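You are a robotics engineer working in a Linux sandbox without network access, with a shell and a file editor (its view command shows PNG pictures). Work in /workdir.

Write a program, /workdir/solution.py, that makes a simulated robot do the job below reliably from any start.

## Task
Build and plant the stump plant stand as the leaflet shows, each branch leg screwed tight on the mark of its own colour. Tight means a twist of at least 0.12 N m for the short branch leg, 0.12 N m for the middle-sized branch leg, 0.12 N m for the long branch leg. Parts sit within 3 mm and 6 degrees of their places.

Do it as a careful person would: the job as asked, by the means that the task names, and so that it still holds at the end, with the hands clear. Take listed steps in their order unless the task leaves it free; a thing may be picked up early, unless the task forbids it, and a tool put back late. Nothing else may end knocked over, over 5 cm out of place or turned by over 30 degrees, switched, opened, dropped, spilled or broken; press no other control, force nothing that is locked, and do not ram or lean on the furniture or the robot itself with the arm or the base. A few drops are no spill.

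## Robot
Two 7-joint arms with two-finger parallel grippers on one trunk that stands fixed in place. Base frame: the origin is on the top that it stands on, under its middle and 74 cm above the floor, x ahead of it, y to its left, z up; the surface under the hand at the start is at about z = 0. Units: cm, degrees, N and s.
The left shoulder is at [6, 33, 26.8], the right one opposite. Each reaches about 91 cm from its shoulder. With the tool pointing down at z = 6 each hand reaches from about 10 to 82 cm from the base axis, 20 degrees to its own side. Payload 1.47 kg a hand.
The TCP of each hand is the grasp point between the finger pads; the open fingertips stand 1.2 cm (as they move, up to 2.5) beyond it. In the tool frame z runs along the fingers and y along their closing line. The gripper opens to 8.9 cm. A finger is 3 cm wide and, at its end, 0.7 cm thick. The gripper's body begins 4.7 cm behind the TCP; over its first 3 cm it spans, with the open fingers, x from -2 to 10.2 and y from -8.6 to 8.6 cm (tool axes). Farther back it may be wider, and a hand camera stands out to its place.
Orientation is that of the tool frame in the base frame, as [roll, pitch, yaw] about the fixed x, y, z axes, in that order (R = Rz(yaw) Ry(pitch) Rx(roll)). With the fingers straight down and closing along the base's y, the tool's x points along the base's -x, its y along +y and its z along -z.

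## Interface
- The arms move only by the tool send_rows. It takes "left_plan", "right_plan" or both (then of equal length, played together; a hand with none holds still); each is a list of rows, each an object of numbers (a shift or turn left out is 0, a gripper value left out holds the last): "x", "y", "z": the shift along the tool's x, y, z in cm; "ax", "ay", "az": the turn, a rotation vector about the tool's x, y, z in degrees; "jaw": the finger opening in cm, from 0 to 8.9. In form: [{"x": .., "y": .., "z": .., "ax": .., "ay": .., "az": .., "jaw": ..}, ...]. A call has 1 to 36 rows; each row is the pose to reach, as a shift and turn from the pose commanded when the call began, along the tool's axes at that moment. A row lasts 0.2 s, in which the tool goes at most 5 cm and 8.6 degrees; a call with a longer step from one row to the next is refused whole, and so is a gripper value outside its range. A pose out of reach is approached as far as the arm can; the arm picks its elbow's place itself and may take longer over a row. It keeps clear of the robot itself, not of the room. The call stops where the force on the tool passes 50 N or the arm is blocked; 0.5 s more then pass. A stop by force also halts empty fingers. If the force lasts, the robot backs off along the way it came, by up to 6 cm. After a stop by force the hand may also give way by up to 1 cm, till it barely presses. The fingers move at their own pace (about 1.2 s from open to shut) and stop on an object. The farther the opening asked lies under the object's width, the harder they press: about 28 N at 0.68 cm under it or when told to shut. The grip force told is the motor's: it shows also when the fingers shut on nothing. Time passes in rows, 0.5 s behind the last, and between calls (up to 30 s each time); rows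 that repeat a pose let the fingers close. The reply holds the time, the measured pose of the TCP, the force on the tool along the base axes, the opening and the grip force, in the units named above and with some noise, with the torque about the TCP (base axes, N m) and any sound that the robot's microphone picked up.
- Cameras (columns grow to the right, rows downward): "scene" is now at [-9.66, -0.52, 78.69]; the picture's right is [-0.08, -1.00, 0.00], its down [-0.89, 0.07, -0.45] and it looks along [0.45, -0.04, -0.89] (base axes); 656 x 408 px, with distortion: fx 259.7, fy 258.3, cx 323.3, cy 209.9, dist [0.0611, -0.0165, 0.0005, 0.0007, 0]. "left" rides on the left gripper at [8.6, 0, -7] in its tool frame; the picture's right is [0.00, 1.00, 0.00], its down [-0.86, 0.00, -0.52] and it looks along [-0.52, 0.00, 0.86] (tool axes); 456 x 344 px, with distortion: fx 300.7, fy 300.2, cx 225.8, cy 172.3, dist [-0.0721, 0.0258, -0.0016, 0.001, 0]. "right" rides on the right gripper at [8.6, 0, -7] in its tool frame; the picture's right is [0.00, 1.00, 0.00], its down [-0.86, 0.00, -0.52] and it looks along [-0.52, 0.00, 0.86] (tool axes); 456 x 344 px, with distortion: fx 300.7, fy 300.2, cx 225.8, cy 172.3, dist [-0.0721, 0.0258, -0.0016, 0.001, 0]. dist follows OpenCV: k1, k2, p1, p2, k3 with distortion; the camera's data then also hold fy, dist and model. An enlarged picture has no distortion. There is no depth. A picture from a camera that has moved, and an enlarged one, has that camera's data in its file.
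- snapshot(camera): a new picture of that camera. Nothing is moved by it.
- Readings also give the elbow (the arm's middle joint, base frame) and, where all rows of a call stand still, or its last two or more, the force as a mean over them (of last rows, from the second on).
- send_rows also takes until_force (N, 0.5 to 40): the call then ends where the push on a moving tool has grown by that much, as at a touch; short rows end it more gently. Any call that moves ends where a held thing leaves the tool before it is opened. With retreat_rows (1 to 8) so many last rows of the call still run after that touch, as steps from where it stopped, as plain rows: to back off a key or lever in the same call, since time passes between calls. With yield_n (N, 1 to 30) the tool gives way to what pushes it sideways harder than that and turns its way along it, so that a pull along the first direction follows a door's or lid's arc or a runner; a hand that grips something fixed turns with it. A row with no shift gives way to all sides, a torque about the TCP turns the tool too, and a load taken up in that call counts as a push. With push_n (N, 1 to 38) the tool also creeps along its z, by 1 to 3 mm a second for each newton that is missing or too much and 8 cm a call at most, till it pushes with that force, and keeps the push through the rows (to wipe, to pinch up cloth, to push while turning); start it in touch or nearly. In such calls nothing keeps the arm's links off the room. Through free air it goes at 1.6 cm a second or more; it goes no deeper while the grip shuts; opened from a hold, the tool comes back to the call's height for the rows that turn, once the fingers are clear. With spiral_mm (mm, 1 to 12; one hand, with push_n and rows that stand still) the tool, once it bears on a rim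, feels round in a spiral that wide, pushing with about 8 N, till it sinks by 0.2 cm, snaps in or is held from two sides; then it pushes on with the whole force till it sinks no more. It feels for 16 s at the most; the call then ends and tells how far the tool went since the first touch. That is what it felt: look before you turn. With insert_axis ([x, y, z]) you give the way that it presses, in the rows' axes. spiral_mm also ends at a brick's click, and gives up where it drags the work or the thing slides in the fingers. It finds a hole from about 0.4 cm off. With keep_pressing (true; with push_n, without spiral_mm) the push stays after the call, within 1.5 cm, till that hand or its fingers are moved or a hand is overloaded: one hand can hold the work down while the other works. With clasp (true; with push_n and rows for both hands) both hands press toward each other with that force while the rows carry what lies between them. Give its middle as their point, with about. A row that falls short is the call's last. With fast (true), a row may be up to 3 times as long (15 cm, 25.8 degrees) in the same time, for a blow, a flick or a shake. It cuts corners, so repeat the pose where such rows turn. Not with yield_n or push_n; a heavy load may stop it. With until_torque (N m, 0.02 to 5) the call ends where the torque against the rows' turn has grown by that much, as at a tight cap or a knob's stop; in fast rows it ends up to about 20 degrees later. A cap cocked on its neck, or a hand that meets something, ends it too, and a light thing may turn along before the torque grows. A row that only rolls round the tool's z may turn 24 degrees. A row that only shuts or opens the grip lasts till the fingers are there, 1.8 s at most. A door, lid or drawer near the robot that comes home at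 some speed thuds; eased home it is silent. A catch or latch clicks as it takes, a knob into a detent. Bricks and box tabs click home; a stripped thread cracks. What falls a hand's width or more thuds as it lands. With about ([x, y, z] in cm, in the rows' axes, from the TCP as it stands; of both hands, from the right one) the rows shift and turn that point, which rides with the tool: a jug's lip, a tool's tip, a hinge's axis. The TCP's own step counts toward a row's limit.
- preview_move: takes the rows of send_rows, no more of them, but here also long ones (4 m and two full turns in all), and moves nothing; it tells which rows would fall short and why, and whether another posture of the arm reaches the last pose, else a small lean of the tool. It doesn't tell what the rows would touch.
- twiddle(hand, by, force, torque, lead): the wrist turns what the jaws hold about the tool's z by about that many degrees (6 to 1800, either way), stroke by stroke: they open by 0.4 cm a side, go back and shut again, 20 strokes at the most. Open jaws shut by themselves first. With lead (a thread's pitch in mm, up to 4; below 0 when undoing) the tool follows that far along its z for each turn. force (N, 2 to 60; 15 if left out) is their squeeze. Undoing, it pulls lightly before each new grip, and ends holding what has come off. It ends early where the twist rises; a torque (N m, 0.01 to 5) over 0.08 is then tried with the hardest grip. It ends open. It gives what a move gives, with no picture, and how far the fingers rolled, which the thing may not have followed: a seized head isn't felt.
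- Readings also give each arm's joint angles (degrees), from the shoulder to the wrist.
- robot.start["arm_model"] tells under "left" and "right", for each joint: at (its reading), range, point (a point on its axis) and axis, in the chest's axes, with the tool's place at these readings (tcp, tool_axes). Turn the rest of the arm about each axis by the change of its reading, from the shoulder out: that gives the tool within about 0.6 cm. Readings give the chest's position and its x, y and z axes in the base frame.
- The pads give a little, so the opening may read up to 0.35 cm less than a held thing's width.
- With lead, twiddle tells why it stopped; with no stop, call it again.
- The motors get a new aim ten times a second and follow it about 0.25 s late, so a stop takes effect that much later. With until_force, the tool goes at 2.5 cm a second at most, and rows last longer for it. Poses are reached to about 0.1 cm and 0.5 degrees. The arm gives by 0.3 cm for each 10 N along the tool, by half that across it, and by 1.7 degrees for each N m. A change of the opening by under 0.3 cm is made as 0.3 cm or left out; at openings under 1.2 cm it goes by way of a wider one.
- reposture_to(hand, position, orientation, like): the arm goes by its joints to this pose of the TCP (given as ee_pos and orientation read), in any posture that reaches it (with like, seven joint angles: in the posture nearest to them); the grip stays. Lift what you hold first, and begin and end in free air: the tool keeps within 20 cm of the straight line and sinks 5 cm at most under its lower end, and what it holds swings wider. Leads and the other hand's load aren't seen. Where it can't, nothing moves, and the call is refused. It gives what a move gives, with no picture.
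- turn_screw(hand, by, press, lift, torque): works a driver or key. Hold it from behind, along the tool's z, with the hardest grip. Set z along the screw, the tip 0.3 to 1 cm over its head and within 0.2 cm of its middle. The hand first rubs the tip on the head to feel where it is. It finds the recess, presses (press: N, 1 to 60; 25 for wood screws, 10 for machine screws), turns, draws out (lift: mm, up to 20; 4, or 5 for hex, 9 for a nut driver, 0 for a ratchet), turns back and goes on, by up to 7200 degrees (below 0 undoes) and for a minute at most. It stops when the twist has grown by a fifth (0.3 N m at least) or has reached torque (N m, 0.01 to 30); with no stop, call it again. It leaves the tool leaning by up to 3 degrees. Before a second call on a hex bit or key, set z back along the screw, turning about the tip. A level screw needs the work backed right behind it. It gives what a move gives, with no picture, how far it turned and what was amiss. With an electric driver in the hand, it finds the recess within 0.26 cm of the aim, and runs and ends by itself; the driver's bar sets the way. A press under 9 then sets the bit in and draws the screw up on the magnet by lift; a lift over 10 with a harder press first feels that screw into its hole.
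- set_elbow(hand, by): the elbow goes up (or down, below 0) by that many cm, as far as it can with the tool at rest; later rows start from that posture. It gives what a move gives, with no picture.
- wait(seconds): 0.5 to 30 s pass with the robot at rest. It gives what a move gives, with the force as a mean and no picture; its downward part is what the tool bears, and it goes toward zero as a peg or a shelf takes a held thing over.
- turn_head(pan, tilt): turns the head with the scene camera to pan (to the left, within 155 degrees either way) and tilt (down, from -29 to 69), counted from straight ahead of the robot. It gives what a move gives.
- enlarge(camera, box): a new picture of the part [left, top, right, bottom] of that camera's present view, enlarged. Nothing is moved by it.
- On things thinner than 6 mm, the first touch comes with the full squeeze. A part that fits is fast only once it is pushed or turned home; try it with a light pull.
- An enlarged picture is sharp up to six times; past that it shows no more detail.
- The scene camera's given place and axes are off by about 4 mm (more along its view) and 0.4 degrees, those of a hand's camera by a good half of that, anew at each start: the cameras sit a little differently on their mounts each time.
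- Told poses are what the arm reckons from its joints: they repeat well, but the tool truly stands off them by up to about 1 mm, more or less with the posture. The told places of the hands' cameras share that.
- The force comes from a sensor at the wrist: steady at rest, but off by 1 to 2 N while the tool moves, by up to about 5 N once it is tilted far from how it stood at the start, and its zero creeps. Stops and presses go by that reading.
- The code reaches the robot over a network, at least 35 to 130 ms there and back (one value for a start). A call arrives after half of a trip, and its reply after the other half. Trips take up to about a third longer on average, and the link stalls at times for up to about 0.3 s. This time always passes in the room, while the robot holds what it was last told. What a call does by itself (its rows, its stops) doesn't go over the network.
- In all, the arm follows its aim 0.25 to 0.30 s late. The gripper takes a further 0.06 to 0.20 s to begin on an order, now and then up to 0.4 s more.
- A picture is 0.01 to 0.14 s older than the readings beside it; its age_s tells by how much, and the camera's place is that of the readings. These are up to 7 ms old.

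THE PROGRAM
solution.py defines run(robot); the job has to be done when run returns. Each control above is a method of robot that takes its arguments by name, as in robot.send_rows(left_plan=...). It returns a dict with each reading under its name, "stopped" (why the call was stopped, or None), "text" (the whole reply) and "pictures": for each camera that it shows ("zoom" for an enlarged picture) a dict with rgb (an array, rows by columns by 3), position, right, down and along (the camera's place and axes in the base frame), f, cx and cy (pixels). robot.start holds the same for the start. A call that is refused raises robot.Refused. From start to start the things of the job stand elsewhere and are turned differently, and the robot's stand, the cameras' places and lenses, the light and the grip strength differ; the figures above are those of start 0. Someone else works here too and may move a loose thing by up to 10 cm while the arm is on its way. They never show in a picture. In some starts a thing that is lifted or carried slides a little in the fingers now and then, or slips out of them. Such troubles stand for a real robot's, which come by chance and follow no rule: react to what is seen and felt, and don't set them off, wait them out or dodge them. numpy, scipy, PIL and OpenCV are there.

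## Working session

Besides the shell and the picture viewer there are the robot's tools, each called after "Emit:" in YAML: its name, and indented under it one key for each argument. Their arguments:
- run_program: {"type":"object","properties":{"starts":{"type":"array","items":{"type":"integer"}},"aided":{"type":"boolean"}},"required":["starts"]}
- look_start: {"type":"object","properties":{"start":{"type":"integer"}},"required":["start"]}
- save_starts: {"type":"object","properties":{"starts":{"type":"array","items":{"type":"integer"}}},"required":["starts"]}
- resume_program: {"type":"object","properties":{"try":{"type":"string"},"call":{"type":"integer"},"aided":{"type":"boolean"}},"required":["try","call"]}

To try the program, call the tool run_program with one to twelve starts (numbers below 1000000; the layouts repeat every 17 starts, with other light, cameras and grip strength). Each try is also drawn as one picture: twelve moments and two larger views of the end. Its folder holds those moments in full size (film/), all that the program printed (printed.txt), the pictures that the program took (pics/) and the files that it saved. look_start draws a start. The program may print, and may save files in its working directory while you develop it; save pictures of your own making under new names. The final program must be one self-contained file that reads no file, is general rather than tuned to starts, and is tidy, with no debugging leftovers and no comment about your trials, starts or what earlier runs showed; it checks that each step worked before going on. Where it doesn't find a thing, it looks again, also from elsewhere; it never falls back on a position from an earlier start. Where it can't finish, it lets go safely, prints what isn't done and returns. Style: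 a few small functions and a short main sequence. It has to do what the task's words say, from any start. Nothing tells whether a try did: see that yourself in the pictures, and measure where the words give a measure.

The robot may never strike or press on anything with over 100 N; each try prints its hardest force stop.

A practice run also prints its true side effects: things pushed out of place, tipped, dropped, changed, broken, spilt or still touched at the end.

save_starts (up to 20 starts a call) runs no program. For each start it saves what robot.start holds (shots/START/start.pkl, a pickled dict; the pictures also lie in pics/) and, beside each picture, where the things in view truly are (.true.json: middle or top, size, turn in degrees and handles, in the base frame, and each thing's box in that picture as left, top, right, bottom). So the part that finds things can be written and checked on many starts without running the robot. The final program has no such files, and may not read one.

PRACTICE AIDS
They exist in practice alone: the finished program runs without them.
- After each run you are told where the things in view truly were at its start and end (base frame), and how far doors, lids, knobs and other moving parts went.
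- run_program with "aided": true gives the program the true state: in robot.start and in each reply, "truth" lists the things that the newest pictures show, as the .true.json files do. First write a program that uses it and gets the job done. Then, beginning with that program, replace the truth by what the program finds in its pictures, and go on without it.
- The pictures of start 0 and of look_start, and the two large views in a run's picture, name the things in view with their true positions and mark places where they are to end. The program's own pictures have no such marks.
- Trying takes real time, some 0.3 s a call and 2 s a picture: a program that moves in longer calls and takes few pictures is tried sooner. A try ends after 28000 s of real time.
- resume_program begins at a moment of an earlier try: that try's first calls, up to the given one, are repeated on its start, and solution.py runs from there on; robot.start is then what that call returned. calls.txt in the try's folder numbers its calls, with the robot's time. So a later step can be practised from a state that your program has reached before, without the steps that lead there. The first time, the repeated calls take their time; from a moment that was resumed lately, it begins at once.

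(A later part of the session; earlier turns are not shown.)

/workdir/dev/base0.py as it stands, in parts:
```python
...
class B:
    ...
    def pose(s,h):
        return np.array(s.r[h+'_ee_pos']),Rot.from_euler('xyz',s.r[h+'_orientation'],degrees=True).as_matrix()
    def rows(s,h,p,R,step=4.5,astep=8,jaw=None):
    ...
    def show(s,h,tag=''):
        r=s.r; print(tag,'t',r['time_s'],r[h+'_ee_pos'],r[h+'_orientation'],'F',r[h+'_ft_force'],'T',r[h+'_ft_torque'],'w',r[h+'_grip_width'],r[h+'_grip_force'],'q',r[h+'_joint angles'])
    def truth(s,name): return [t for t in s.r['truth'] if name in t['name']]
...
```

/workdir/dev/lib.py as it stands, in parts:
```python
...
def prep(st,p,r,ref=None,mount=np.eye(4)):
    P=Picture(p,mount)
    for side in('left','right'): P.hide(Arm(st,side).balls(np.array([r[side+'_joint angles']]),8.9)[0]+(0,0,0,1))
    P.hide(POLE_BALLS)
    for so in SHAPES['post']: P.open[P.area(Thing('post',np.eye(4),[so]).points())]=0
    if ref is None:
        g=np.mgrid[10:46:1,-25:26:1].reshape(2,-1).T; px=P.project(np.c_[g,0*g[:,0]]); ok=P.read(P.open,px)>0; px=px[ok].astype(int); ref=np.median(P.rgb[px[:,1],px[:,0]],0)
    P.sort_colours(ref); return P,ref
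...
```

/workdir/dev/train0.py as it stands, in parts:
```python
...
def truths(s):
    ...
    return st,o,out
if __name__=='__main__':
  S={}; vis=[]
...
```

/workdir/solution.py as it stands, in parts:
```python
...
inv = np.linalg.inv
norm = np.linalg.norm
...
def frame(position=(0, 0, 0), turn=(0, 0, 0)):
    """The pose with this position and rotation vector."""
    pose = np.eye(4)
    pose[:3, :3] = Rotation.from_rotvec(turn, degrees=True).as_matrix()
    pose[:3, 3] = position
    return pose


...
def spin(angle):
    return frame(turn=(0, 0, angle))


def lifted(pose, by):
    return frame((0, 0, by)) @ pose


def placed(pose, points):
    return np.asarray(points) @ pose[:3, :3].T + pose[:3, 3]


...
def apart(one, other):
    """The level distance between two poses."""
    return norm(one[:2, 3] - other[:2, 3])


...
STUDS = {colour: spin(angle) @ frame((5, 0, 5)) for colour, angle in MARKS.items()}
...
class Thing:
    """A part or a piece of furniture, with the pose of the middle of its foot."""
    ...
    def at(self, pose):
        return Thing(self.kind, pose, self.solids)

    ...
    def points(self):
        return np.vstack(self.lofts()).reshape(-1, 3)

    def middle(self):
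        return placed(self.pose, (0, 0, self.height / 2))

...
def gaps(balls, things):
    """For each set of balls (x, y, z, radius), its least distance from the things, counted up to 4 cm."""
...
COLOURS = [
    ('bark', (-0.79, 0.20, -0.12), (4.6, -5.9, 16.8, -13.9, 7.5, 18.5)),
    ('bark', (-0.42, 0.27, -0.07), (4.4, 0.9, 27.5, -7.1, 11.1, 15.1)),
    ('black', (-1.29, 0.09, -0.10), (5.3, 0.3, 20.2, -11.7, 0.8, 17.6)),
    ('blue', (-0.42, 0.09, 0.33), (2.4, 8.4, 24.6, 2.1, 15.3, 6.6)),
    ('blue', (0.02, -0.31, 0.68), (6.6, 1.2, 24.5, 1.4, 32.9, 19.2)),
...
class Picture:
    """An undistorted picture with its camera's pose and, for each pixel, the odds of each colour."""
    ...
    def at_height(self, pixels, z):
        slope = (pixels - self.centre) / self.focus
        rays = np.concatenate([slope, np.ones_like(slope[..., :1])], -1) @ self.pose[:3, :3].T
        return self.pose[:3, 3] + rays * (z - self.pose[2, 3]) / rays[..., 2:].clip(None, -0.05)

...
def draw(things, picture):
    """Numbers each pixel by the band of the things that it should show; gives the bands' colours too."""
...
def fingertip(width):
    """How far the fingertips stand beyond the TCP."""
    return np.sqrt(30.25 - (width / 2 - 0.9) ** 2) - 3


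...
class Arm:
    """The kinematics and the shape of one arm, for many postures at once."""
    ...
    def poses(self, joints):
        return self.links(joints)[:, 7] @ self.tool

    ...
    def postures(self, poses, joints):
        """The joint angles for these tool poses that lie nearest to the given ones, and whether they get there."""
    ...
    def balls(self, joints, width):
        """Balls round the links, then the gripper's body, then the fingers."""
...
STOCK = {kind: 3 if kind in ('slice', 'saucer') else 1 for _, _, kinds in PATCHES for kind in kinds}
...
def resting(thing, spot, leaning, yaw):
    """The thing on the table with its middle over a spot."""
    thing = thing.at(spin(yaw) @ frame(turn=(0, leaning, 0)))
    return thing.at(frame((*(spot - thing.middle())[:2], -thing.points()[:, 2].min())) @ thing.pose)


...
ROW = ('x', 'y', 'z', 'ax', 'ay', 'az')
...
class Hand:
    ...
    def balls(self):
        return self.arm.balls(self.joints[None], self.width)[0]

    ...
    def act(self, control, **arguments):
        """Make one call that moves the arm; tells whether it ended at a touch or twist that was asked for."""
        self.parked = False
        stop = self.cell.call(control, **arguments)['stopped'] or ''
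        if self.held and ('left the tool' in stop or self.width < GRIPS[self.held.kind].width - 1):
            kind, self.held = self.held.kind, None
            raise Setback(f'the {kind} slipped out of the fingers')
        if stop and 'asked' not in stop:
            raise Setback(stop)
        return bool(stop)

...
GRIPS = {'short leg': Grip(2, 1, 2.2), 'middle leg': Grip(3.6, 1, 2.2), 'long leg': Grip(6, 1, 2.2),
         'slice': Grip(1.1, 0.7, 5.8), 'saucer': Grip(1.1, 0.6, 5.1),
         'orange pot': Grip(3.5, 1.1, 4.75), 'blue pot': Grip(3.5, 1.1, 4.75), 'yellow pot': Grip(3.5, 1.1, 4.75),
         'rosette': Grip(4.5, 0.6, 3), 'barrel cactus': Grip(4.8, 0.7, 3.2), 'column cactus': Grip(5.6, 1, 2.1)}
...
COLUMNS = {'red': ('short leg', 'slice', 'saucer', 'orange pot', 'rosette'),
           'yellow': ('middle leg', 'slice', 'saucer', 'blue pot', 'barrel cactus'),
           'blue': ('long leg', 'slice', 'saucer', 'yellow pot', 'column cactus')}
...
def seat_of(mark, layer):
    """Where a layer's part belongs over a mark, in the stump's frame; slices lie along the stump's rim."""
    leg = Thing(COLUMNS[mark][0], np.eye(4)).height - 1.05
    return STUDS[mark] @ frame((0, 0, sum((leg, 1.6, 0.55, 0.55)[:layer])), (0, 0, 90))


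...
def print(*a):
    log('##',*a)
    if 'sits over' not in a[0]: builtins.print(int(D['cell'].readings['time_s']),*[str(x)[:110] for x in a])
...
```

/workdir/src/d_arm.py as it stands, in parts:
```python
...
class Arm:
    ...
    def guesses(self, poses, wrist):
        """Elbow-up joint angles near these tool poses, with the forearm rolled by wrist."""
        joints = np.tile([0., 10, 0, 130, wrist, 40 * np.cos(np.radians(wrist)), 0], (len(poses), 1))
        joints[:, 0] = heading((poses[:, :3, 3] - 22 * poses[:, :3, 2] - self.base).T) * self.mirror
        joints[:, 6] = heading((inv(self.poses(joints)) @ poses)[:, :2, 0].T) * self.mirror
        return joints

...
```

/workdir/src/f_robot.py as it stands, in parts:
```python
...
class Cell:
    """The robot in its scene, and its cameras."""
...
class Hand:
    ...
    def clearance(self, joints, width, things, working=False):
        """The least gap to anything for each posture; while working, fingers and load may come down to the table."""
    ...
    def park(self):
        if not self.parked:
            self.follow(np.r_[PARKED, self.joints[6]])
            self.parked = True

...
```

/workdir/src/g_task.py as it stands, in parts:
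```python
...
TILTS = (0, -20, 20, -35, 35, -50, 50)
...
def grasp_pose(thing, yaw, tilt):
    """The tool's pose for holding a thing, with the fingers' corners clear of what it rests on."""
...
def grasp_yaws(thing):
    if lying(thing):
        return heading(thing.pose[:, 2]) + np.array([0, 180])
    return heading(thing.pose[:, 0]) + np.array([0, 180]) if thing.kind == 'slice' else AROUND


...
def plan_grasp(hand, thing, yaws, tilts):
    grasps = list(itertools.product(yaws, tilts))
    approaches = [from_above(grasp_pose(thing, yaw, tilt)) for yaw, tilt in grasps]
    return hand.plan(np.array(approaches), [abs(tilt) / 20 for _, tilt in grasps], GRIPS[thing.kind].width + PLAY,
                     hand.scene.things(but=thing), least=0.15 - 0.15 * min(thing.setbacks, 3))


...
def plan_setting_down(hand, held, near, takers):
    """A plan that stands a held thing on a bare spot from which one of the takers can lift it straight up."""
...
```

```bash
    found = fit(part.at(pose), [scene.stand()], [picture], (0.3, 0.3, 0, 0, 0, 4 * (part.kind == 'slice')))
    part.pose, off = found.pose, twist(inv(goal) @ found.pose)
    if score < LIKELY or found.share < 0.4:
        scene.loose.remove(part)
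        raise Setback(f'the {part.kind} did not stay in its place')
    if layer and (norm(off[:2]) > 0.22 or abs(off[5]) > 4):
        raise Changed(f'the {part.kind} sits {10 * norm(off[:2]):.1f} mm and {abs(off[5]):.0f} degrees off')
    scene.loose.remove(part)
    scene.mounted[mark, layer] = part.at(seat)


def roll(hand, angle, **options):
    count = int(abs(angle) / 23) + 1
    return hand.send([{'az': angle * k / count} for k in range(1, count + 1)], **options)


def wrist_room(hand, things):
    """How far the wrist can roll back and on from where it is."""
    angles = np.arange(-340, 341, 5)
    joints = hand.joints + np.outer(angles * hand.arm.mirror, np.eye(7)[6])
    gap = hand.clearance(joints, GRIPS['long leg'].width + PLAY, things, working=True)
    blocked = angles[(gap < min(0.5, gap[angles == 0][0] - 0.05)) | (np.abs(joints[:, 6]) > hand.arm.high[6] - 2)]
    return float(blocked[blocked < 0].max(initial=-345) + 5), float(blocked[blocked > 0].min(initial=345) - 5)


def twist_felt(hand):
    hand.send([{}] * 3)
    return hand.reading('ft_torque')[2]


def tighten(cell, mark):
    """Screw a seated leg down, stroke by stroke, until the wrist feels that it is tight."""
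    scene, leg = cell.scene, cell.scene.mounted[mark, 0]
    rest = scene.stump.at(scene.stump.pose)
    for part in scene.mounted.values():
        rest.join(part.at(rest.pose @ part.pose)) if part is not leg else None
    things, grip = scene.loose + [rest], GRIPS[leg.kind]
    approaches = [from_above(grasp_pose(leg.at(lifted(rest.pose @ leg.pose, 0.3)), yaw, 0)) for yaw in AROUND]
    plan = cheapest(hand.plan(np.array(approaches), 0, grip.width + PLAY, things) for hand in cell.hands if hand.calibrated)
    if not plan:
        raise Setback(f'no hand can get at the {leg.kind} to turn it')
    hand = plan.hand
    hand.travel(plan)
    if not locate_stand(scene, hand.look()):
        raise Setback('the stand is not where it was')
    work = scene.stump.pose @ inv(rest.pose) @ plan.poses[-1]
    hand.move(lifted(work, 7), jaw=grip.width + PLAY)
    if hand.move(work, 0.5, until_force=5):
        raise Setback(f'the fingers met something on the way to the {leg.kind}')
    turned_by = 0
    while turned_by < 2400:
        back, on = wrist_room(hand, things)
        roll(hand, back)
        hand.centre(hand_pose(work[:3, 3], heading(hand.pose[:, 0])))
        zero, start = twist_felt(hand), hand.joints[6]
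        hand.grip(0)
        if abs(hand.width - grip.width) > 0.5 or on - back < 40:
            break
        if roll(hand, on - back - 10, until_torque=0.1):
            for _ in range(12):
                if twist_felt(hand) - zero > TIGHT:
                    hand.let_go()
                    hand.move(lifted(hand.pose, 7), 2.5)
                    return
                if abs(hand.joints[6] - start) < on - back:
                    roll(hand, 3)
        turned_by += max(abs(hand.joints[6] - start), 40)
        hand.let_go()
    del scene.mounted[mark, 0]
    raise Setback(f'the {leg.kind} did not take to its thread')


def next_job(scene, tight):
    """The first thing still to do, in the leaflet's order, as a mark, a layer and whether it is to be screwed tight."""
    for layer, mark in itertools.product(range(5), COLUMNS):
        if (mark, layer) not in scene.mounted:
            return mark, layer, False
        if mark not in tight:
            return mark, layer, True
    return None


def recover(cell):
    """Free the hands gently, draw back and look at everything again."""
    for hand in cell.hands:
        if not hand.parked:
            if not hand.held:
                hand.let_go()
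            hand.move(lifted(hand.pose, np.clip(30 - hand.pose[2, 3], 0, 7)), 1.5)
            if hand.held:
                set_down(hand, cell.hands)
    survey(cell)


def build(cell):
    tight, setbacks, shaken = set(), 0, False
    while (job := next_job(cell.scene, tight)) and setbacks < 25:
        mark, layer, to_tighten = job
        kind = COLUMNS[mark][layer]
        try:
            if shaken:
                recover(cell)
                shaken = False
            elif to_tighten:
                tighten(cell, mark)
                tight.add(mark)
            else:
                holding = [hand for hand in cell.hands if hand.held]
                mount(holding[0] if holding else fetch(cell, kind, seat_of(mark, layer)), mark, layer)
                print(f'The {kind} sits over the {mark} mark.')
        except Setback as setback:
            print(f'Setback: {setback}.')
            setbacks, shaken = setbacks + 1, not isinstance(setback, Changed)
    return job


def run(robot):
    cell = Cell(robot)
    get_bearings(cell)
    job = build(cell)
    for hand in cell.hands:
        hand.park()
    print('Not done:', job) if job else print('Done.')
E
python3 - <<'E'
s=open('/workdir/src/a_head.py').read()
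s=s.replace('''has to be taken again."""
''','''has to be taken again."""


class Changed(Setback):
    """A harmless setback after which the scene is still known."""
''')
open('/workdir/src/a_head.py','w').write(s)
E
cat > dev/build.sh <<'E'
#!/bin/bash
# usage: build.sh [dev]
cd /workdir; cat src/*.py > solution.py
[ "$1" = dev ] && cat dev/hooks.py >> solution.py
python3 -m py_compile solution.py && wc -l solution.py
E
chmod +x dev/build.sh
cat > dev/hooks.py <<'E'


# ==== dev hooks
import sys, time, pickle, traceback, builtins, os
np.set_printoptions(suppress=True, linewidth=200)
NAMES={'stump foot':'stump','log slice':'slice','pot saucer':'saucer','orange thumb pot':'orange pot','blue thumb pot':'blue pot','yellow thumb pot':'yellow pot','rosette succulent':'rosette','barrel cactus':'barrel cactus','column cactus':'column cactus','short branch leg':'short leg','middle-sized branch leg':'middle leg','long branch leg':'long leg','plant stand leaflet':'leaflet','peg strip':'strip'}
D={'cell':None,'n':0,'t0':time.time(),'depth':0,'looks':[]}
def log(*a):
    c=D['cell']; D['f'].write('%6.1f %s%s\n'%(c.readings['time_s'] if c else 0,' '*D['depth'],' '.join(str(np.round(x,2).tolist()) if isinstance(x,(np.ndarray,float)) else str(x) for x in a)))
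def print(*a):
    log('##',*a)
    if 'sits over' not in a[0]: builtins.print(int(D['cell'].readings['time_s']),*[str(x)[:110] for x in a])
def versus(thing):
    c=[t for t in D['cell'].readings.get('truth') or [] if NAMES.get(t['name'])==thing.kind]
    if not c: return ''
    t=min(c,key=lambda t:norm(np.array(t['centre'])-thing.middle())); d=thing.middle()-t['centre']
    if thing.kind=='stump': d[2]=0
    yaw=heading(thing.pose[:,2 if lying(thing) else 0])
    return 'err %s lean %.0f/%s'%(d.round(2).tolist(),lean(thing.pose),t['tilt'])+(' dyaw %.1f'%((yaw-t['yaw']+90)%180-90) if lying(thing) or thing.kind in YAWS else '')
def wrap(owner,name,before=None,after=None):
    f=getattr(owner,name) if owner else globals()[name]
    def g(*a,**k):
        if before: log(name,*before(*a,**k))
        D['depth']+=1
        try: r=f(*a,**k)
        finally: D['depth']-=1
        if after: log(name,'->',*after(r,*a,**k))
        return r
    if owner: setattr(owner,name,g)
    else: globals()[name]=g
_init=Cell.__init__
def _i(self,robot): _init(self,robot); D['cell']=self
Cell.__init__=_i
_call=Cell.call
def _c(self,control,**k):
    D['n']+=1
    try: r=_call(self,control,**k)
    except self.robot.Refused as e: log('REFUSED',control,str(e)[:150]); raise
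    s=r.get('stopped')
    if s and 'asked' not in s: log('STOP call',D['n'],control,s[:160])
    for l in r['text'].split('\n'):
        if 'sound' in l.lower() or 'heard' in l.lower(): log('SOUND',l[:100])
    for h in ('left','right'):
        F=np.array(r.get(h+'_ft_force',[0,0,0]))
        if norm(F)>9: log('FORCE call',D['n'],control,h,F,np.array(r[h+'_ft_torque']))
    return r
Cell.call=_c
_dev=Cell.develop
def _d(self,camera,data,mount=np.eye(4)):
    p=_dev(self,camera,data,mount); k=len(D['looks'])
    rec={'k':k,'call':D['n'],'camera':camera,'data':dict(data,rgb=cv2.imencode('.jpg',data['rgb'],[1,95,cv2.IMWRITE_JPEG_SAMPLING_FACTOR,cv2.IMWRITE_JPEG_SAMPLING_FACTOR_444])[1]),'mount':mount,'readings':{a:b for a,b in self.readings.items() if a not in('pictures','text')},
         'loose':[(t.kind,t.pose.copy(),t.trust) for t in self.scene.loose],'stump':self.scene.stump and self.scene.stump.pose.copy(),'mounted':{a:(b.kind,b.pose) for a,b in self.scene.mounted.items()},
         'furniture':[(t.kind,t.pose) for t in self.scene.furniture],'table':(self.scene.table,self.scene.half),'held':[h.held and (h.held.kind,h.held.pose.copy()) for h in self.hands],'by':sys._getframe(2).f_code.co_name,'ref':self.table_colours.get(camera)}
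    D['looks'].append(k); pickle.dump(rec,D['lf']); D['lf'].flush(); log('look',k,camera,'call',D['n']); return p
Cell.develop=_d
def inv_(cell): return [' | '.join('%s %.2f %s%s'%(t.kind,t.trust,t.middle()[:2].round().astype(int).tolist(),' L%.0f'%lean(t.pose) if lean(t.pose)>5 else '') for t in cell.scene.loose),'missing',[k for k in STOCK if cell.scene.count(k)<STOCK[k]]]
wrap(None,'survey',None,lambda r,c:inv_(c))
wrap(None,'peer',None,lambda r,c:inv_(c)[1:])
wrap(None,'calibrate',lambda h:[h.side],lambda r,h:[twist(h.mount),versus(h.scene.stump)])
wrap(None,'locate_stand',None,lambda r,s,*a,**k:[r,twist(s.stump.pose)[[0,1,5]],versus(s.stump)])
wrap(None,'examine',None,lambda r,h,t:[t.kind,t.trust,t.middle(),versus(t)])
wrap(None,'pick_up',lambda t,p:[t.kind,p.hand.side,'cost',p.cost,'tilt %.0f'%np.degrees(np.arcsin(-p.poses[-1][2,0])),p.joints.round()],lambda r,t,p:['w',p.hand.width,'held',twist(p.hand.held.pose)[:3]])
_cl=check_load
def check_load(h,p):
    a=h.held.pose.copy(); _cl(h,p); d=h.held.pose@inv(a); log('load moved',h.held.middle()-h.held.at(a).middle(),twist(d)[3:],'w',h.width,versus(h.held.at(h.pose@h.held.pose)))
wrap(None,'touch_down',None,lambda r,h,w,a:[r,'off',h.pose[:2,3]-w[:2,3],h.reading('ft_force')])
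wrap(None,'feel_for_seat',None,lambda r,h,w,l:[r,h.pose[:3,3]-w[:3,3],h.reading('ft_force')])
wrap(None,'set_down',lambda h,t:[h.side],lambda r,h,t:[h.scene.loose[-1].middle()])
wrap(None,'mount',lambda h,m,l:[h.side,m,l])
_cs=check_seat
def check_seat(h,part,m,l):
    try: _cs(h,part,m,l)
    finally: log('seat off',twist(inv(h.scene.stump.pose@seat_of(m,l))@part.pose)[[0,1,5]],versus(part))
wrap(None,'tighten',lambda c,m:[m])
wrap(None,'wrist_room',None,lambda r,*a:[r])
wrap(None,'twist_felt',None,lambda r,h:[float(r),'q7',float(h.joints[6]),h.reading('ft_force')])
wrap(Hand,'route',None,lambda r,h,g:[h.side,len(r)-2,'vias'])
_run=run
def run(robot):
    D['f']=open('log.txt','w',buffering=1); D['lf']=open('looks.pkl','wb'); pickle.dump({k:v for k,v in robot.start.items()},D['lf'])
    try: _run(robot)
    except Exception:
        log(traceback.format_exc()); builtins.print(traceback.format_exc()[-600:])
    builtins.print('real %.0f cpu %.0f'%(time.time()-D['t0'],time.process_time()))
E
dev/build.sh dev
```

```text
1619 solution.py
```

```bash
cd /workdir && cat > dev/fake.py <<'E'
exec(open('/workdir/dev/lib.py').read())
import io
def rgb_of(c):
    b,rg,bg=[m for n,m,_ in COLOURS if n==c][{'grey':-1,'wood':-1,'table':0}.get(c,0)]; g=b-(rg+bg)/3
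    return ((np.exp([g+rg,g,g+bg])-.1)*(105,115,92)).clip(0,255)
class Fake:
    class Refused(Exception): pass
    def __init__(s,n,seed=0):
        st,o,things=truths(n); L=pickle.load(open('/workdir/data/leaf.pkl','rb'))[n]; s.T,s.half=L[1:]; s.leaf=Thing('leaflet',L[0]); s.rng=np.random.default_rng(seed)
        s.things=[t for t in things if t.kind!='leaflet']; s.arms={h:Arm(st,h) for h in('left','right')}; s.q={h:np.array(st[h+'_joint angles'],float) for h in s.arms}
        if seed:
            s.things=[t for t in s.things if t.kind in('stump','strip','long leg')]
            s.things=[t.at(frame(t.pose[:3,3])@spin(s.rng.uniform(0,360))) if t.kind=='stump' else t for t in s.things]
        for k in STOCK:
            while sum(t.kind==k for t in s.things)<STOCK[k]:
                p=np.r_[s.rng.uniform((3,-70),(85,30)),0]; t=resting(Thing(k,np.eye(4)),p,90 if 'leg' in k else 0,s.rng.uniform(0,360)); pts=np.pad(t.points()[::5],((0,0),(0,1)))[None]
                if (s.half-np.abs(placed(inv(s.T),p)[:2])).min()>4 and gaps(pts,s.things+[s.leaf,Thing('post',np.eye(4))])[0]>2.5 and placed(inv(s.leaf.pose),p)[1]<-10 and min(norm(p-a.base) for a in s.arms.values())>11.5 and 12<norm(p-[x for x in s.things if x.kind=='stump'][0].middle())<45: s.things.append(t)
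        s.w={h:8.9 for h in s.arms}; s.held={h:None for h in s.arms}; s.t=0; s.turn={}; s.tz={h:0 for h in s.arms}; s.head=o['wide'][0]; s.pan=-10; s.hits=[]
        s.cam={h:inv(s.pose(h))@Picture(st['pictures'][h]).pose for h in s.arms}; s.start=dict(st); s.start.update(s.read()); s.st=st
    def pose(s,h): return s.arms[h].poses(s.q[h][None])[0]
    def read(s,stop=None):
        r={'time_s':s.t,'stopped':stop,'text':''}
        for h in s.arms:
            P=s.pose(h); r.update({h+'_ee_pos':P[:3,3].tolist(),h+'_orientation':Rotation.from_matrix(P[:3,:3]).as_euler('xyz',degrees=True).tolist(),h+'_joint angles':s.q[h].tolist(),h+'_grip_width':s.w[h],h+'_ft_force':[0,0,0],h+'_ft_torque':[0,0,s.tz[h]]})
        return r
    def turn_head(s,pan,tilt): s.pan=pan; s.t+=1; return s.read()
    def wait(s,seconds): s.t+=seconds; return s.read()
    def enlarge(s,camera,box):
        if camera=='scene': base=s.head; C=Picture(base).pose; C=frame(C[:3,3])@spin(s.pan+10)@frame(-C[:3,3])@C
        else: base=s.st['pictures'][camera]; C=s.pose(camera)@s.cam[camera]
        H,W=base['rgb'].shape[:2]; z=W/(box[2]-box[0])
        d=dict(rgb=np.zeros((H,W,3),np.uint8),position=C[:3,3],right=C[:3,0],down=C[:3,1],along=C[:3,2],f=base['f']*z,cx=(base['cx']-box[0])*z,cy=(base['cy']-box[1])*z); P=Picture(d)
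        ths=[t for t in s.things+[s.leaf] if placed(inv(C),t.middle())[2]>3]; b,c=draw(ths,P) if ths else (np.zeros((H,W),int),['table'])
        im=np.array([rgb_of(x if x not in('rough','room') else 'bark')*(.8+.2*((i*7)%3)) for i,x in enumerate(c)])[b]
        g=P.at_height(np.mgrid[:W,:H].T.astype(float),0); out=(np.abs(placed(inv(s.T),g)[...,:2])>s.half).any(2); im[out&(b==0)]=rgb_of('bark')
        d['rgb']=(im+s.rng.normal(0,1.5,im.shape)).clip(1,255).astype(np.uint8); return dict(s.read(),pictures={'zoom':d})
    def put(s,h,q):
        s.q[h]=q
        if s.held[h]: t,rel=s.held[h]; t.pose=s.pose(h)@rel
        B=s.arms[h].balls(q[None],s.w[h]); P=s.pose(h)
        g=gaps(B[:,7:],[t for t in s.things+[s.leaf] if not(s.held[h] and t is s.held[h][0]) and apart(t.pose@frame((0,0,GRIPS[t.kind].height if t.kind in GRIPS else 0)),P)>2.6])[0]
        if g<-.05: s.hits.append((round(s.t),round(g,2)))
    def reposture_to(s,hand,position,orientation,like):
        for q in np.linspace(s.q[hand],like,8)[1:]: s.put(hand,q)
        s.t+=2.2; return s.read()
    def send_rows(s,left_plan=None,right_plan=None,until_force=None,until_torque=None,push_n=None):
        h='left' if left_plan else 'right'; rows=left_plan or right_plan; P0=s.pose(h); s.t+=.6; assert len(rows)<=36; last=np.zeros(6)
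        for r in rows:
            v=np.array([r.get(k,0) for k in ROW]); assert norm(v[:3]-last[:3])<=5 and norm(v[3:]-last[3:])<=(24 if set(r)=={'az'} else 8.6); s.t+=.2; d=v-last; last=v
            P=P0@frame(v[:3],v[3:]); q,ok=s.arms[h].postures(P[None],s.q[h][None])
            if set(r)=={'az'}: q=s.q[h][None]+np.eye(7)[6]*d[5]*s.arms[h].mirror; ok=[abs(q[0,6])<179]
            if not ok[0]: return s.read('out of reach')
            s.put(h,q[0])
            if s.held[h]:
                t=s.held[h][0]
                if 'leg' in t.kind and 4.5<t.pose[2,3]<5.7 and set(r)=={'az'}:
                    s.turn[t.kind]=s.turn.get(t.kind,0)+d[5]
                    if s.turn[t.kind]>1430:
                        s.tz[h]+=.08; t.pose[2,3]=5; s.held[h]=(t,inv(s.pose(h))@t.pose)
                        if until_torque: return s.read('as asked')
                st=[x for x in s.things if x.kind=='stump'][0]; floor=0
                for m in COLUMNS:
                    if t.kind in COLUMNS[m] and apart(st.pose@STUDS[m],t.pose)<1: l=COLUMNS[m].index(t.kind); floor=seat_of(m,l)[2,3]+.4*(l==0)
                z=t.points()[:,2].min()
                if until_force and z<floor: s.put(h,s.arms[h].postures(lifted(P,floor-z)[None],q)[0][0]); return s.read('as asked')
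            if 'jaw' in r:
                s.w[h]=r['jaw']; s.held[h]=None; s.tz[h]=0; s.t+=.6*(len(rows)==1)
                for t in s.things:
                    if t.kind in GRIPS and r['jaw']<GRIPS[t.kind].width:
                        g=placed(inv(P)@t.pose,(0,0,GRIPS[t.kind].height))
                        if abs(g[0])<1.6 and abs(g[1])<1 and 0<g[2]<fingertip(GRIPS[t.kind].width): t.pose=P@frame((0,-g[1],0))@inv(P)@t.pose; s.held[h]=(t,inv(P)@t.pose); s.w[h]=GRIPS[t.kind].width
        return s.read()
if __name__=='__main__':
    base=dict(globals())
    for a in sys.argv[1:]:
        n,_,seed=a.partition(':'); os.makedirs(f'/tmp/fake/{a}',exist_ok=True); os.chdir('/workdir'); R=Fake(int(n),int(seed or 0)); os.chdir(f'/tmp/fake/{a}')
        G={}; exec(compile(open('/workdir/solution.py').read(),'solution.py','exec'),G); sys.stdout.write(f'== {a}\n'); G['run'](R); print('hits',R.hits[:8],flush=True)
E
python3 dev/fake.py 5 2>&1 | tail -30
```

```text
== 5
98 Setback: no hand can get at the short leg.
105 Setback: no hand can get at the short leg.
105 Setback: no hand can get at the short leg.
105 Setback: no hand can get at the short leg.
105 Setback: no hand can get at the short leg.
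105 Setback: no hand can get at the short leg.
105 Setback: no hand can get at the short leg.
105 Setback: no hand can get at the short leg.
105 Setback: no hand can get at the short leg.
105 Setback: no hand can get at the short leg.
105 Setback: no hand can get at the short leg.
105 Setback: no hand can get at the short leg.
105 Setback: no hand can get at the short leg.
105 Setback: no hand can get at the short leg.
105 Setback: no hand can get at the short leg.
105 Setback: no hand can get at the short leg.
105 Setback: no hand can get at the short leg.
105 Setback: no hand can get at the short leg.
105 Setback: no hand can get at the short leg.
105 Setback: no hand can get at the short leg.
105 Setback: no hand can get at the short leg.
105 Setback: no hand can get at the short leg.
105 Setback: no hand can get at the short leg.
105 Setback: no hand can get at the short leg.
105 Setback: no hand can get at the short leg.
105 Not done: ('red', 0, False)
real 120 cpu 144
hits []
```

```bash
cd /workdir && head -60 /tmp/fake/5/log.txt | cut -c1-330 | grep -v route | head -34; cat > /tmp/a.py <<'E'
__name__='x'; exec(open('/workdir/dev/fake.py').read())
R=Fake(5); c=Cell(R); S=c.scene; S.table,S.half=R.T,R.half; S.furniture.append(R.leaf); S.stump=[t for t in R.things if t.kind=='stump'][0]; S.loose=[t for t in R.things if t.kind!='stump']
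for h in c.hands: h.park()
t=[t for t in S.loose if t.kind=='short leg'][0]; h=c.hands[0]
for tilt in TILTS:
  for y in grasp_yaws(t):
    P=grasp_pose(t,y,tilt); q,ok=h.arm.postures(P[None],h.arm.guesses(P[None],0)); held=inv(P)@t.pose
    print(tilt,round(y),ok,q.round(),h.clearance(q,3.7,S.things(t),True).round(2),bool(plan_grasp(h,t,[y],[tilt])),held[2,2].round(2),placed(inv(held),[(x,0,2.5) for x in(-1.55,1.55)])[:,2].round(2), bool(plan_setting_down(h,t.at(held),t.pose,c.hands)))
E
python3 /tmp/a.py
```

```text
  12.8 look 0 scene call 8
  13.8 look 1 scene call 10
  14.8 look 2 scene call 12
  14.8  look 3 scene call 20
  14.8 survey -> slice 0.83 [23, 23] | slice 0.83 [35, 5] | strip 0.48 [46, 18] | slice 0.80 [35, 19] | orange pot 0.88 [55, -42] | yellow pot 0.91 [44, -23] | rosette 0.81 [42, -15] | barrel cactus 0.81 [4, 11] | column cactus 0.81 [42, -5] | long leg 0.72 [46, 24] | middle leg 0.71 [21, 14] L90 | short leg 0.76 [33, 27] L90 | 
  19.2  look 4 left call 23
  19.2 peer -> missing ['blue pot']
  28.0  look 5 left call 28
  28.0 peer -> missing ['blue pot']
  34.6  look 6 left call 32
  34.6 peer -> missing ['blue pot']
  43.4  look 7 right call 37
  43.4 peer -> missing ['blue pot']
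  43.4 pick_up slice left cost 1.65 tilt -0 [26.0, -16.0, -0.0, 158.0, -0.0, 38.0, -14.0]
  54.4   look 8 left call 43
  54.4  examine -> slice 0.91 [34.61, 19.0, 1.0] err [0.01, 0.0, 0.0] lean 0/0 dyaw 0.3
  64.2 pick_up -> w 5.8 held [0.0, 0.0, 2.52]
  64.2 set_down left
  66.4  look 9 left call 51
  66.4  load moved [0.0, -0.0, 0.0] [-0.0, 0.08, -0.0] w 5.8 err [11.6, 21.56, 7.0] lean 0/0 dyaw -77.0
  72.6  touch_down -> 0.0 off [0.0, -0.0] [0.0, 0.0, 0.0]
  75.2 set_down -> [35.99, 41.47, 1.0]
  75.2 pick_up long leg left cost 1.15 tilt -0 [13.0, -7.0, -0.0, 137.0, -0.0, 50.0, -77.0]
  77.4   look 10 left call 59
  77.4  examine -> long leg 0.75 [45.6, 23.69, 5.85] err [0.0, -0.01, -0.05] lean 0/0
  87.2 pick_up -> w 2.2 held [-0.0, -0.0, 7.5]
  87.2 set_down left
  89.4  look 11 left call 67
  89.4  load moved [0.04, 0.0, -0.04] [0.0, -0.33, -0.0] w 2.2 err [12.94, 8.37, 5.79] lean 0/0
  95.6  touch_down -> 0.05 off [-0.0, 0.0] [0.0, 0.0, 0.0]
  98.2 set_down -> [60.02, 29.51, 4.65]
  98.2 ## Setback: no hand can get at the short leg.
 105.6  look 12 scene call 85
 105.6  locate_stand -> True [27.29, -11.81, -93.03] err [-0.01, -0.01, 0.0] lean 0/0 dyaw -0.0
0 172 [False] [[  12.  -10.   -0.  169.   -0.   21. -175.]] [1.07] True -0.0 [0.45 3.55] False
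0 352 [ True] [[ 12. -10.  -0. 169.  -0.  21.   5.]] [1.07] True -0.0 [3.55 0.45] False
-20 172 [False] [[  12.    2.    0.  151.    2.   47. -178.]] [1.18] False 0.34 [1.37 4.28] False
-20 352 [False] [[  0. -15.  11. 177. -10. -10.  13.]] [2.55] True -0.34 [ 2.63 -0.28] False
20 172 [False] [[   0.  -15.   11.  177.  -10.  -10. -167.]] [2.55] True -0.34 [-0.28  2.63] False
20 352 [ True] [[ 12.   2.   0. 151.   2.  47.   2.]] [-1.54] False 0.34 [4.28 1.37] False
-35 172 [False] [[  11.   14.    0.  138.    2.   64. -178.]] [1.2] False 0.57 [2.04 4.58] False
-35 352 [False] [[ 12.   7.   9. 177.  11. -52.   3.]] [0.43] False -0.57 [ 1.96 -0.58] False
35 172 [False] [[  12.    7.    9.  177.   11.  -52. -177.]] [0.43] False -0.57 [-0.58  1.96] True
35 352 [ True] [[ 11.  14.   0. 138.   2.  64.   2.]] [-2.39] False 0.57 [4.58 2.04] False
-50 172 [False] [[  11.   27.    0.  123.    2.   80. -179.]] [-1.08] False 0.77 [2.35 4.34] False
-50 352 [False] [[  8.  58.  10. 177.  10. -91.   0.]] [-7.39] False -0.77 [ 1.65 -0.34] True
50 172 [False] [[   8.   58.   10.  177.   10.  -91. -180.]] [-7.39] False -0.77 [-0.34  1.65] True
50 352 [ True] [[ 11.  27.   0. 123.   2.  80.   1.]] [-2.6] False 0.77 [4.34 2.35] False
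```

```bash
cd /workdir && ls -la . src dev data && wc -l src/*.py dev/*.py
```

```text
.:
total 124
drwxr-xr-x 10 agent agent  4096 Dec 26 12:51 .
drwxr-xr-x 22 root  root   4096 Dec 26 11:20 ..
drwxr-xr-x  2 agent agent  4096 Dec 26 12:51 __pycache__
drwxr-xr-x  2 agent agent  4096 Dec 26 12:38 data
drwxr-xr-x  2 agent agent  4096 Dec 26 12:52 dev
drwxr-xr-x  2 agent agent  4096 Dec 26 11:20 pics
drwxr-xr-x 37 agent agent  4096 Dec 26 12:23 runs
drwxr-xr-x 19 agent agent  4096 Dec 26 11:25 shots
-rw-r--r--  1 agent agent 81182 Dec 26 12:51 solution.py
drwxr-xr-x  2 agent agent  4096 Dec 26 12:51 src
drwxr-xr-x  3 agent agent  4096 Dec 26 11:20 start0

data:
total 194644
drwxr-xr-x  2 agent agent     4096 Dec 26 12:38 .
drwxr-xr-x 10 agent agent     4096 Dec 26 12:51 ..
-rw-r--r--  1 agent agent     6412 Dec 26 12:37 leaf.pkl
-rw-r--r--  1 agent agent     2876 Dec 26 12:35 mounts.pkl
-rw-r--r--  1 agent agent 11494759 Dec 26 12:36 survey0.pkl
-rw-r--r--  1 agent agent 11494699 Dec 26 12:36 survey1.pkl
-rw-r--r--  1 agent agent 11495083 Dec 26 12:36 survey10.pkl
-rw-r--r--  1 agent agent 11490024 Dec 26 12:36 survey11.pkl
-rw-r--r--  1 agent agent 11494931 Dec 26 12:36 survey12.pkl
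-rw-r--r--  1 agent agent 11494693 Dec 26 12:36 survey13.pkl
-rw-r--r--  1 agent agent 11494936 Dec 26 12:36 survey14.pkl
-rw-r--r--  1 agent agent 11495002 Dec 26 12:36 survey15.pkl
-rw-r--r--  1 agent agent 11494680 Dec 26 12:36 survey16.pkl
-rw-r--r--  1 agent agent 11493345 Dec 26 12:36 survey2.pkl
-rw-r--r--  1 agent agent 11494905 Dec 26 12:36 survey3.pkl
-rw-r--r--  1 agent agent 11494559 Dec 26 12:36 survey4.pkl
-rw-r--r--  1 agent agent 11493248 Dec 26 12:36 survey5.pkl
-rw-r--r--  1 agent agent 11494928 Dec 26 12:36 survey6.pkl
-rw-r--r--  1 agent agent 11494966 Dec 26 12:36 survey7.pkl
-rw-r--r--  1 agent agent 11495029 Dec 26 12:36 survey8.pkl
-rw-r--r--  1 agent agent 11494989 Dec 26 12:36 survey9.pkl
-rw-r--r--  1 agent agent   805861 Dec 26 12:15 tones0.pkl
-rw-r--r--  1 agent agent  3043092 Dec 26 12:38 tones1.pkl

dev:
total 6148
drwxr-xr-x  2 agent agent    4096 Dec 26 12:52 .
drwxr-xr-x 10 agent agent    4096 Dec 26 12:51 ..
-rw-r--r--  1 agent agent    2934 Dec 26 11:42 base0.py
-rw-r--r--  1 agent agent     110 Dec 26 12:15 boot.py
-rwxr-xr-x  1 agent agent     181 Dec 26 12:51 build.sh
-rw-r--r--  1 agent agent    1905 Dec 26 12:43 colfit.py
-rw-r--r--  1 agent agent    6265 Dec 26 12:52 fake.py
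-rw-r--r--  1 agent agent 6219489 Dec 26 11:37 geo5.pkl
-rw-r--r--  1 agent agent    5571 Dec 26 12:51 hooks.py
-rw-r--r--  1 agent agent    3418 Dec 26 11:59 kin0.py
-rw-r--r--  1 agent agent    1772 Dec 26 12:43 lib.py
-rw-r--r--  1 agent agent    1199 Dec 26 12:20 t_arm.py
-rw-r--r--  1 agent agent    1374 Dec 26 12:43 t_det.py
-rw-r--r--  1 agent agent    1064 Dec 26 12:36 t_leaf.py
-rw-r--r--  1 agent agent     801 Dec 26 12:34 t_mount.py
-rw-r--r--  1 agent agent    3739 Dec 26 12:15 train0.py
-rw-r--r--  1 agent agent    2200 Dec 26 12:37 train1.py

src:
total 96
drwxr-xr-x  2 agent agent  4096 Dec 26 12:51 .
drwxr-xr-x 10 agent agent  4096 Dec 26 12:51 ..
-rw-r--r--  1 agent agent  1801 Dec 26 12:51 a_head.py
-rw-r--r--  1 agent agent  6566 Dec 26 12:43 b_shapes.py
-rw-r--r--  1 agent agent  1840 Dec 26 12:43 c_colours.py
-rw-r--r--  1 agent agent 13429 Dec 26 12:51 c_vision.py
-rw-r--r--  1 agent agent  6235 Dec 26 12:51 d_arm.py
-rw-r--r--  1 agent agent 11189 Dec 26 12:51 e_scene.py
-rw-r--r--  1 agent agent 12065 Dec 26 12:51 f_robot.py
-rw-r--r--  1 agent agent 22486 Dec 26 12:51 g_task.py
    70 src/a_head.py
   128 src/b_shapes.py
    28 src/c_colours.py
   243 src/c_vision.py
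   113 src/d_arm.py
   213 src/e_scene.py
   237 src/f_robot.py
   503 src/g_task.py
    49 dev/base0.py
     2 dev/boot.py
    22 dev/colfit.py
    77 dev/fake.py
    84 dev/hooks.py
    61 dev/kin0.py
    24 dev/lib.py
    18 dev/t_arm.py
    19 dev/t_det.py
    11 dev/t_leaf.py
    15 dev/t_mount.py
    48 dev/train0.py
    29 dev/train1.py
  1994 total
```

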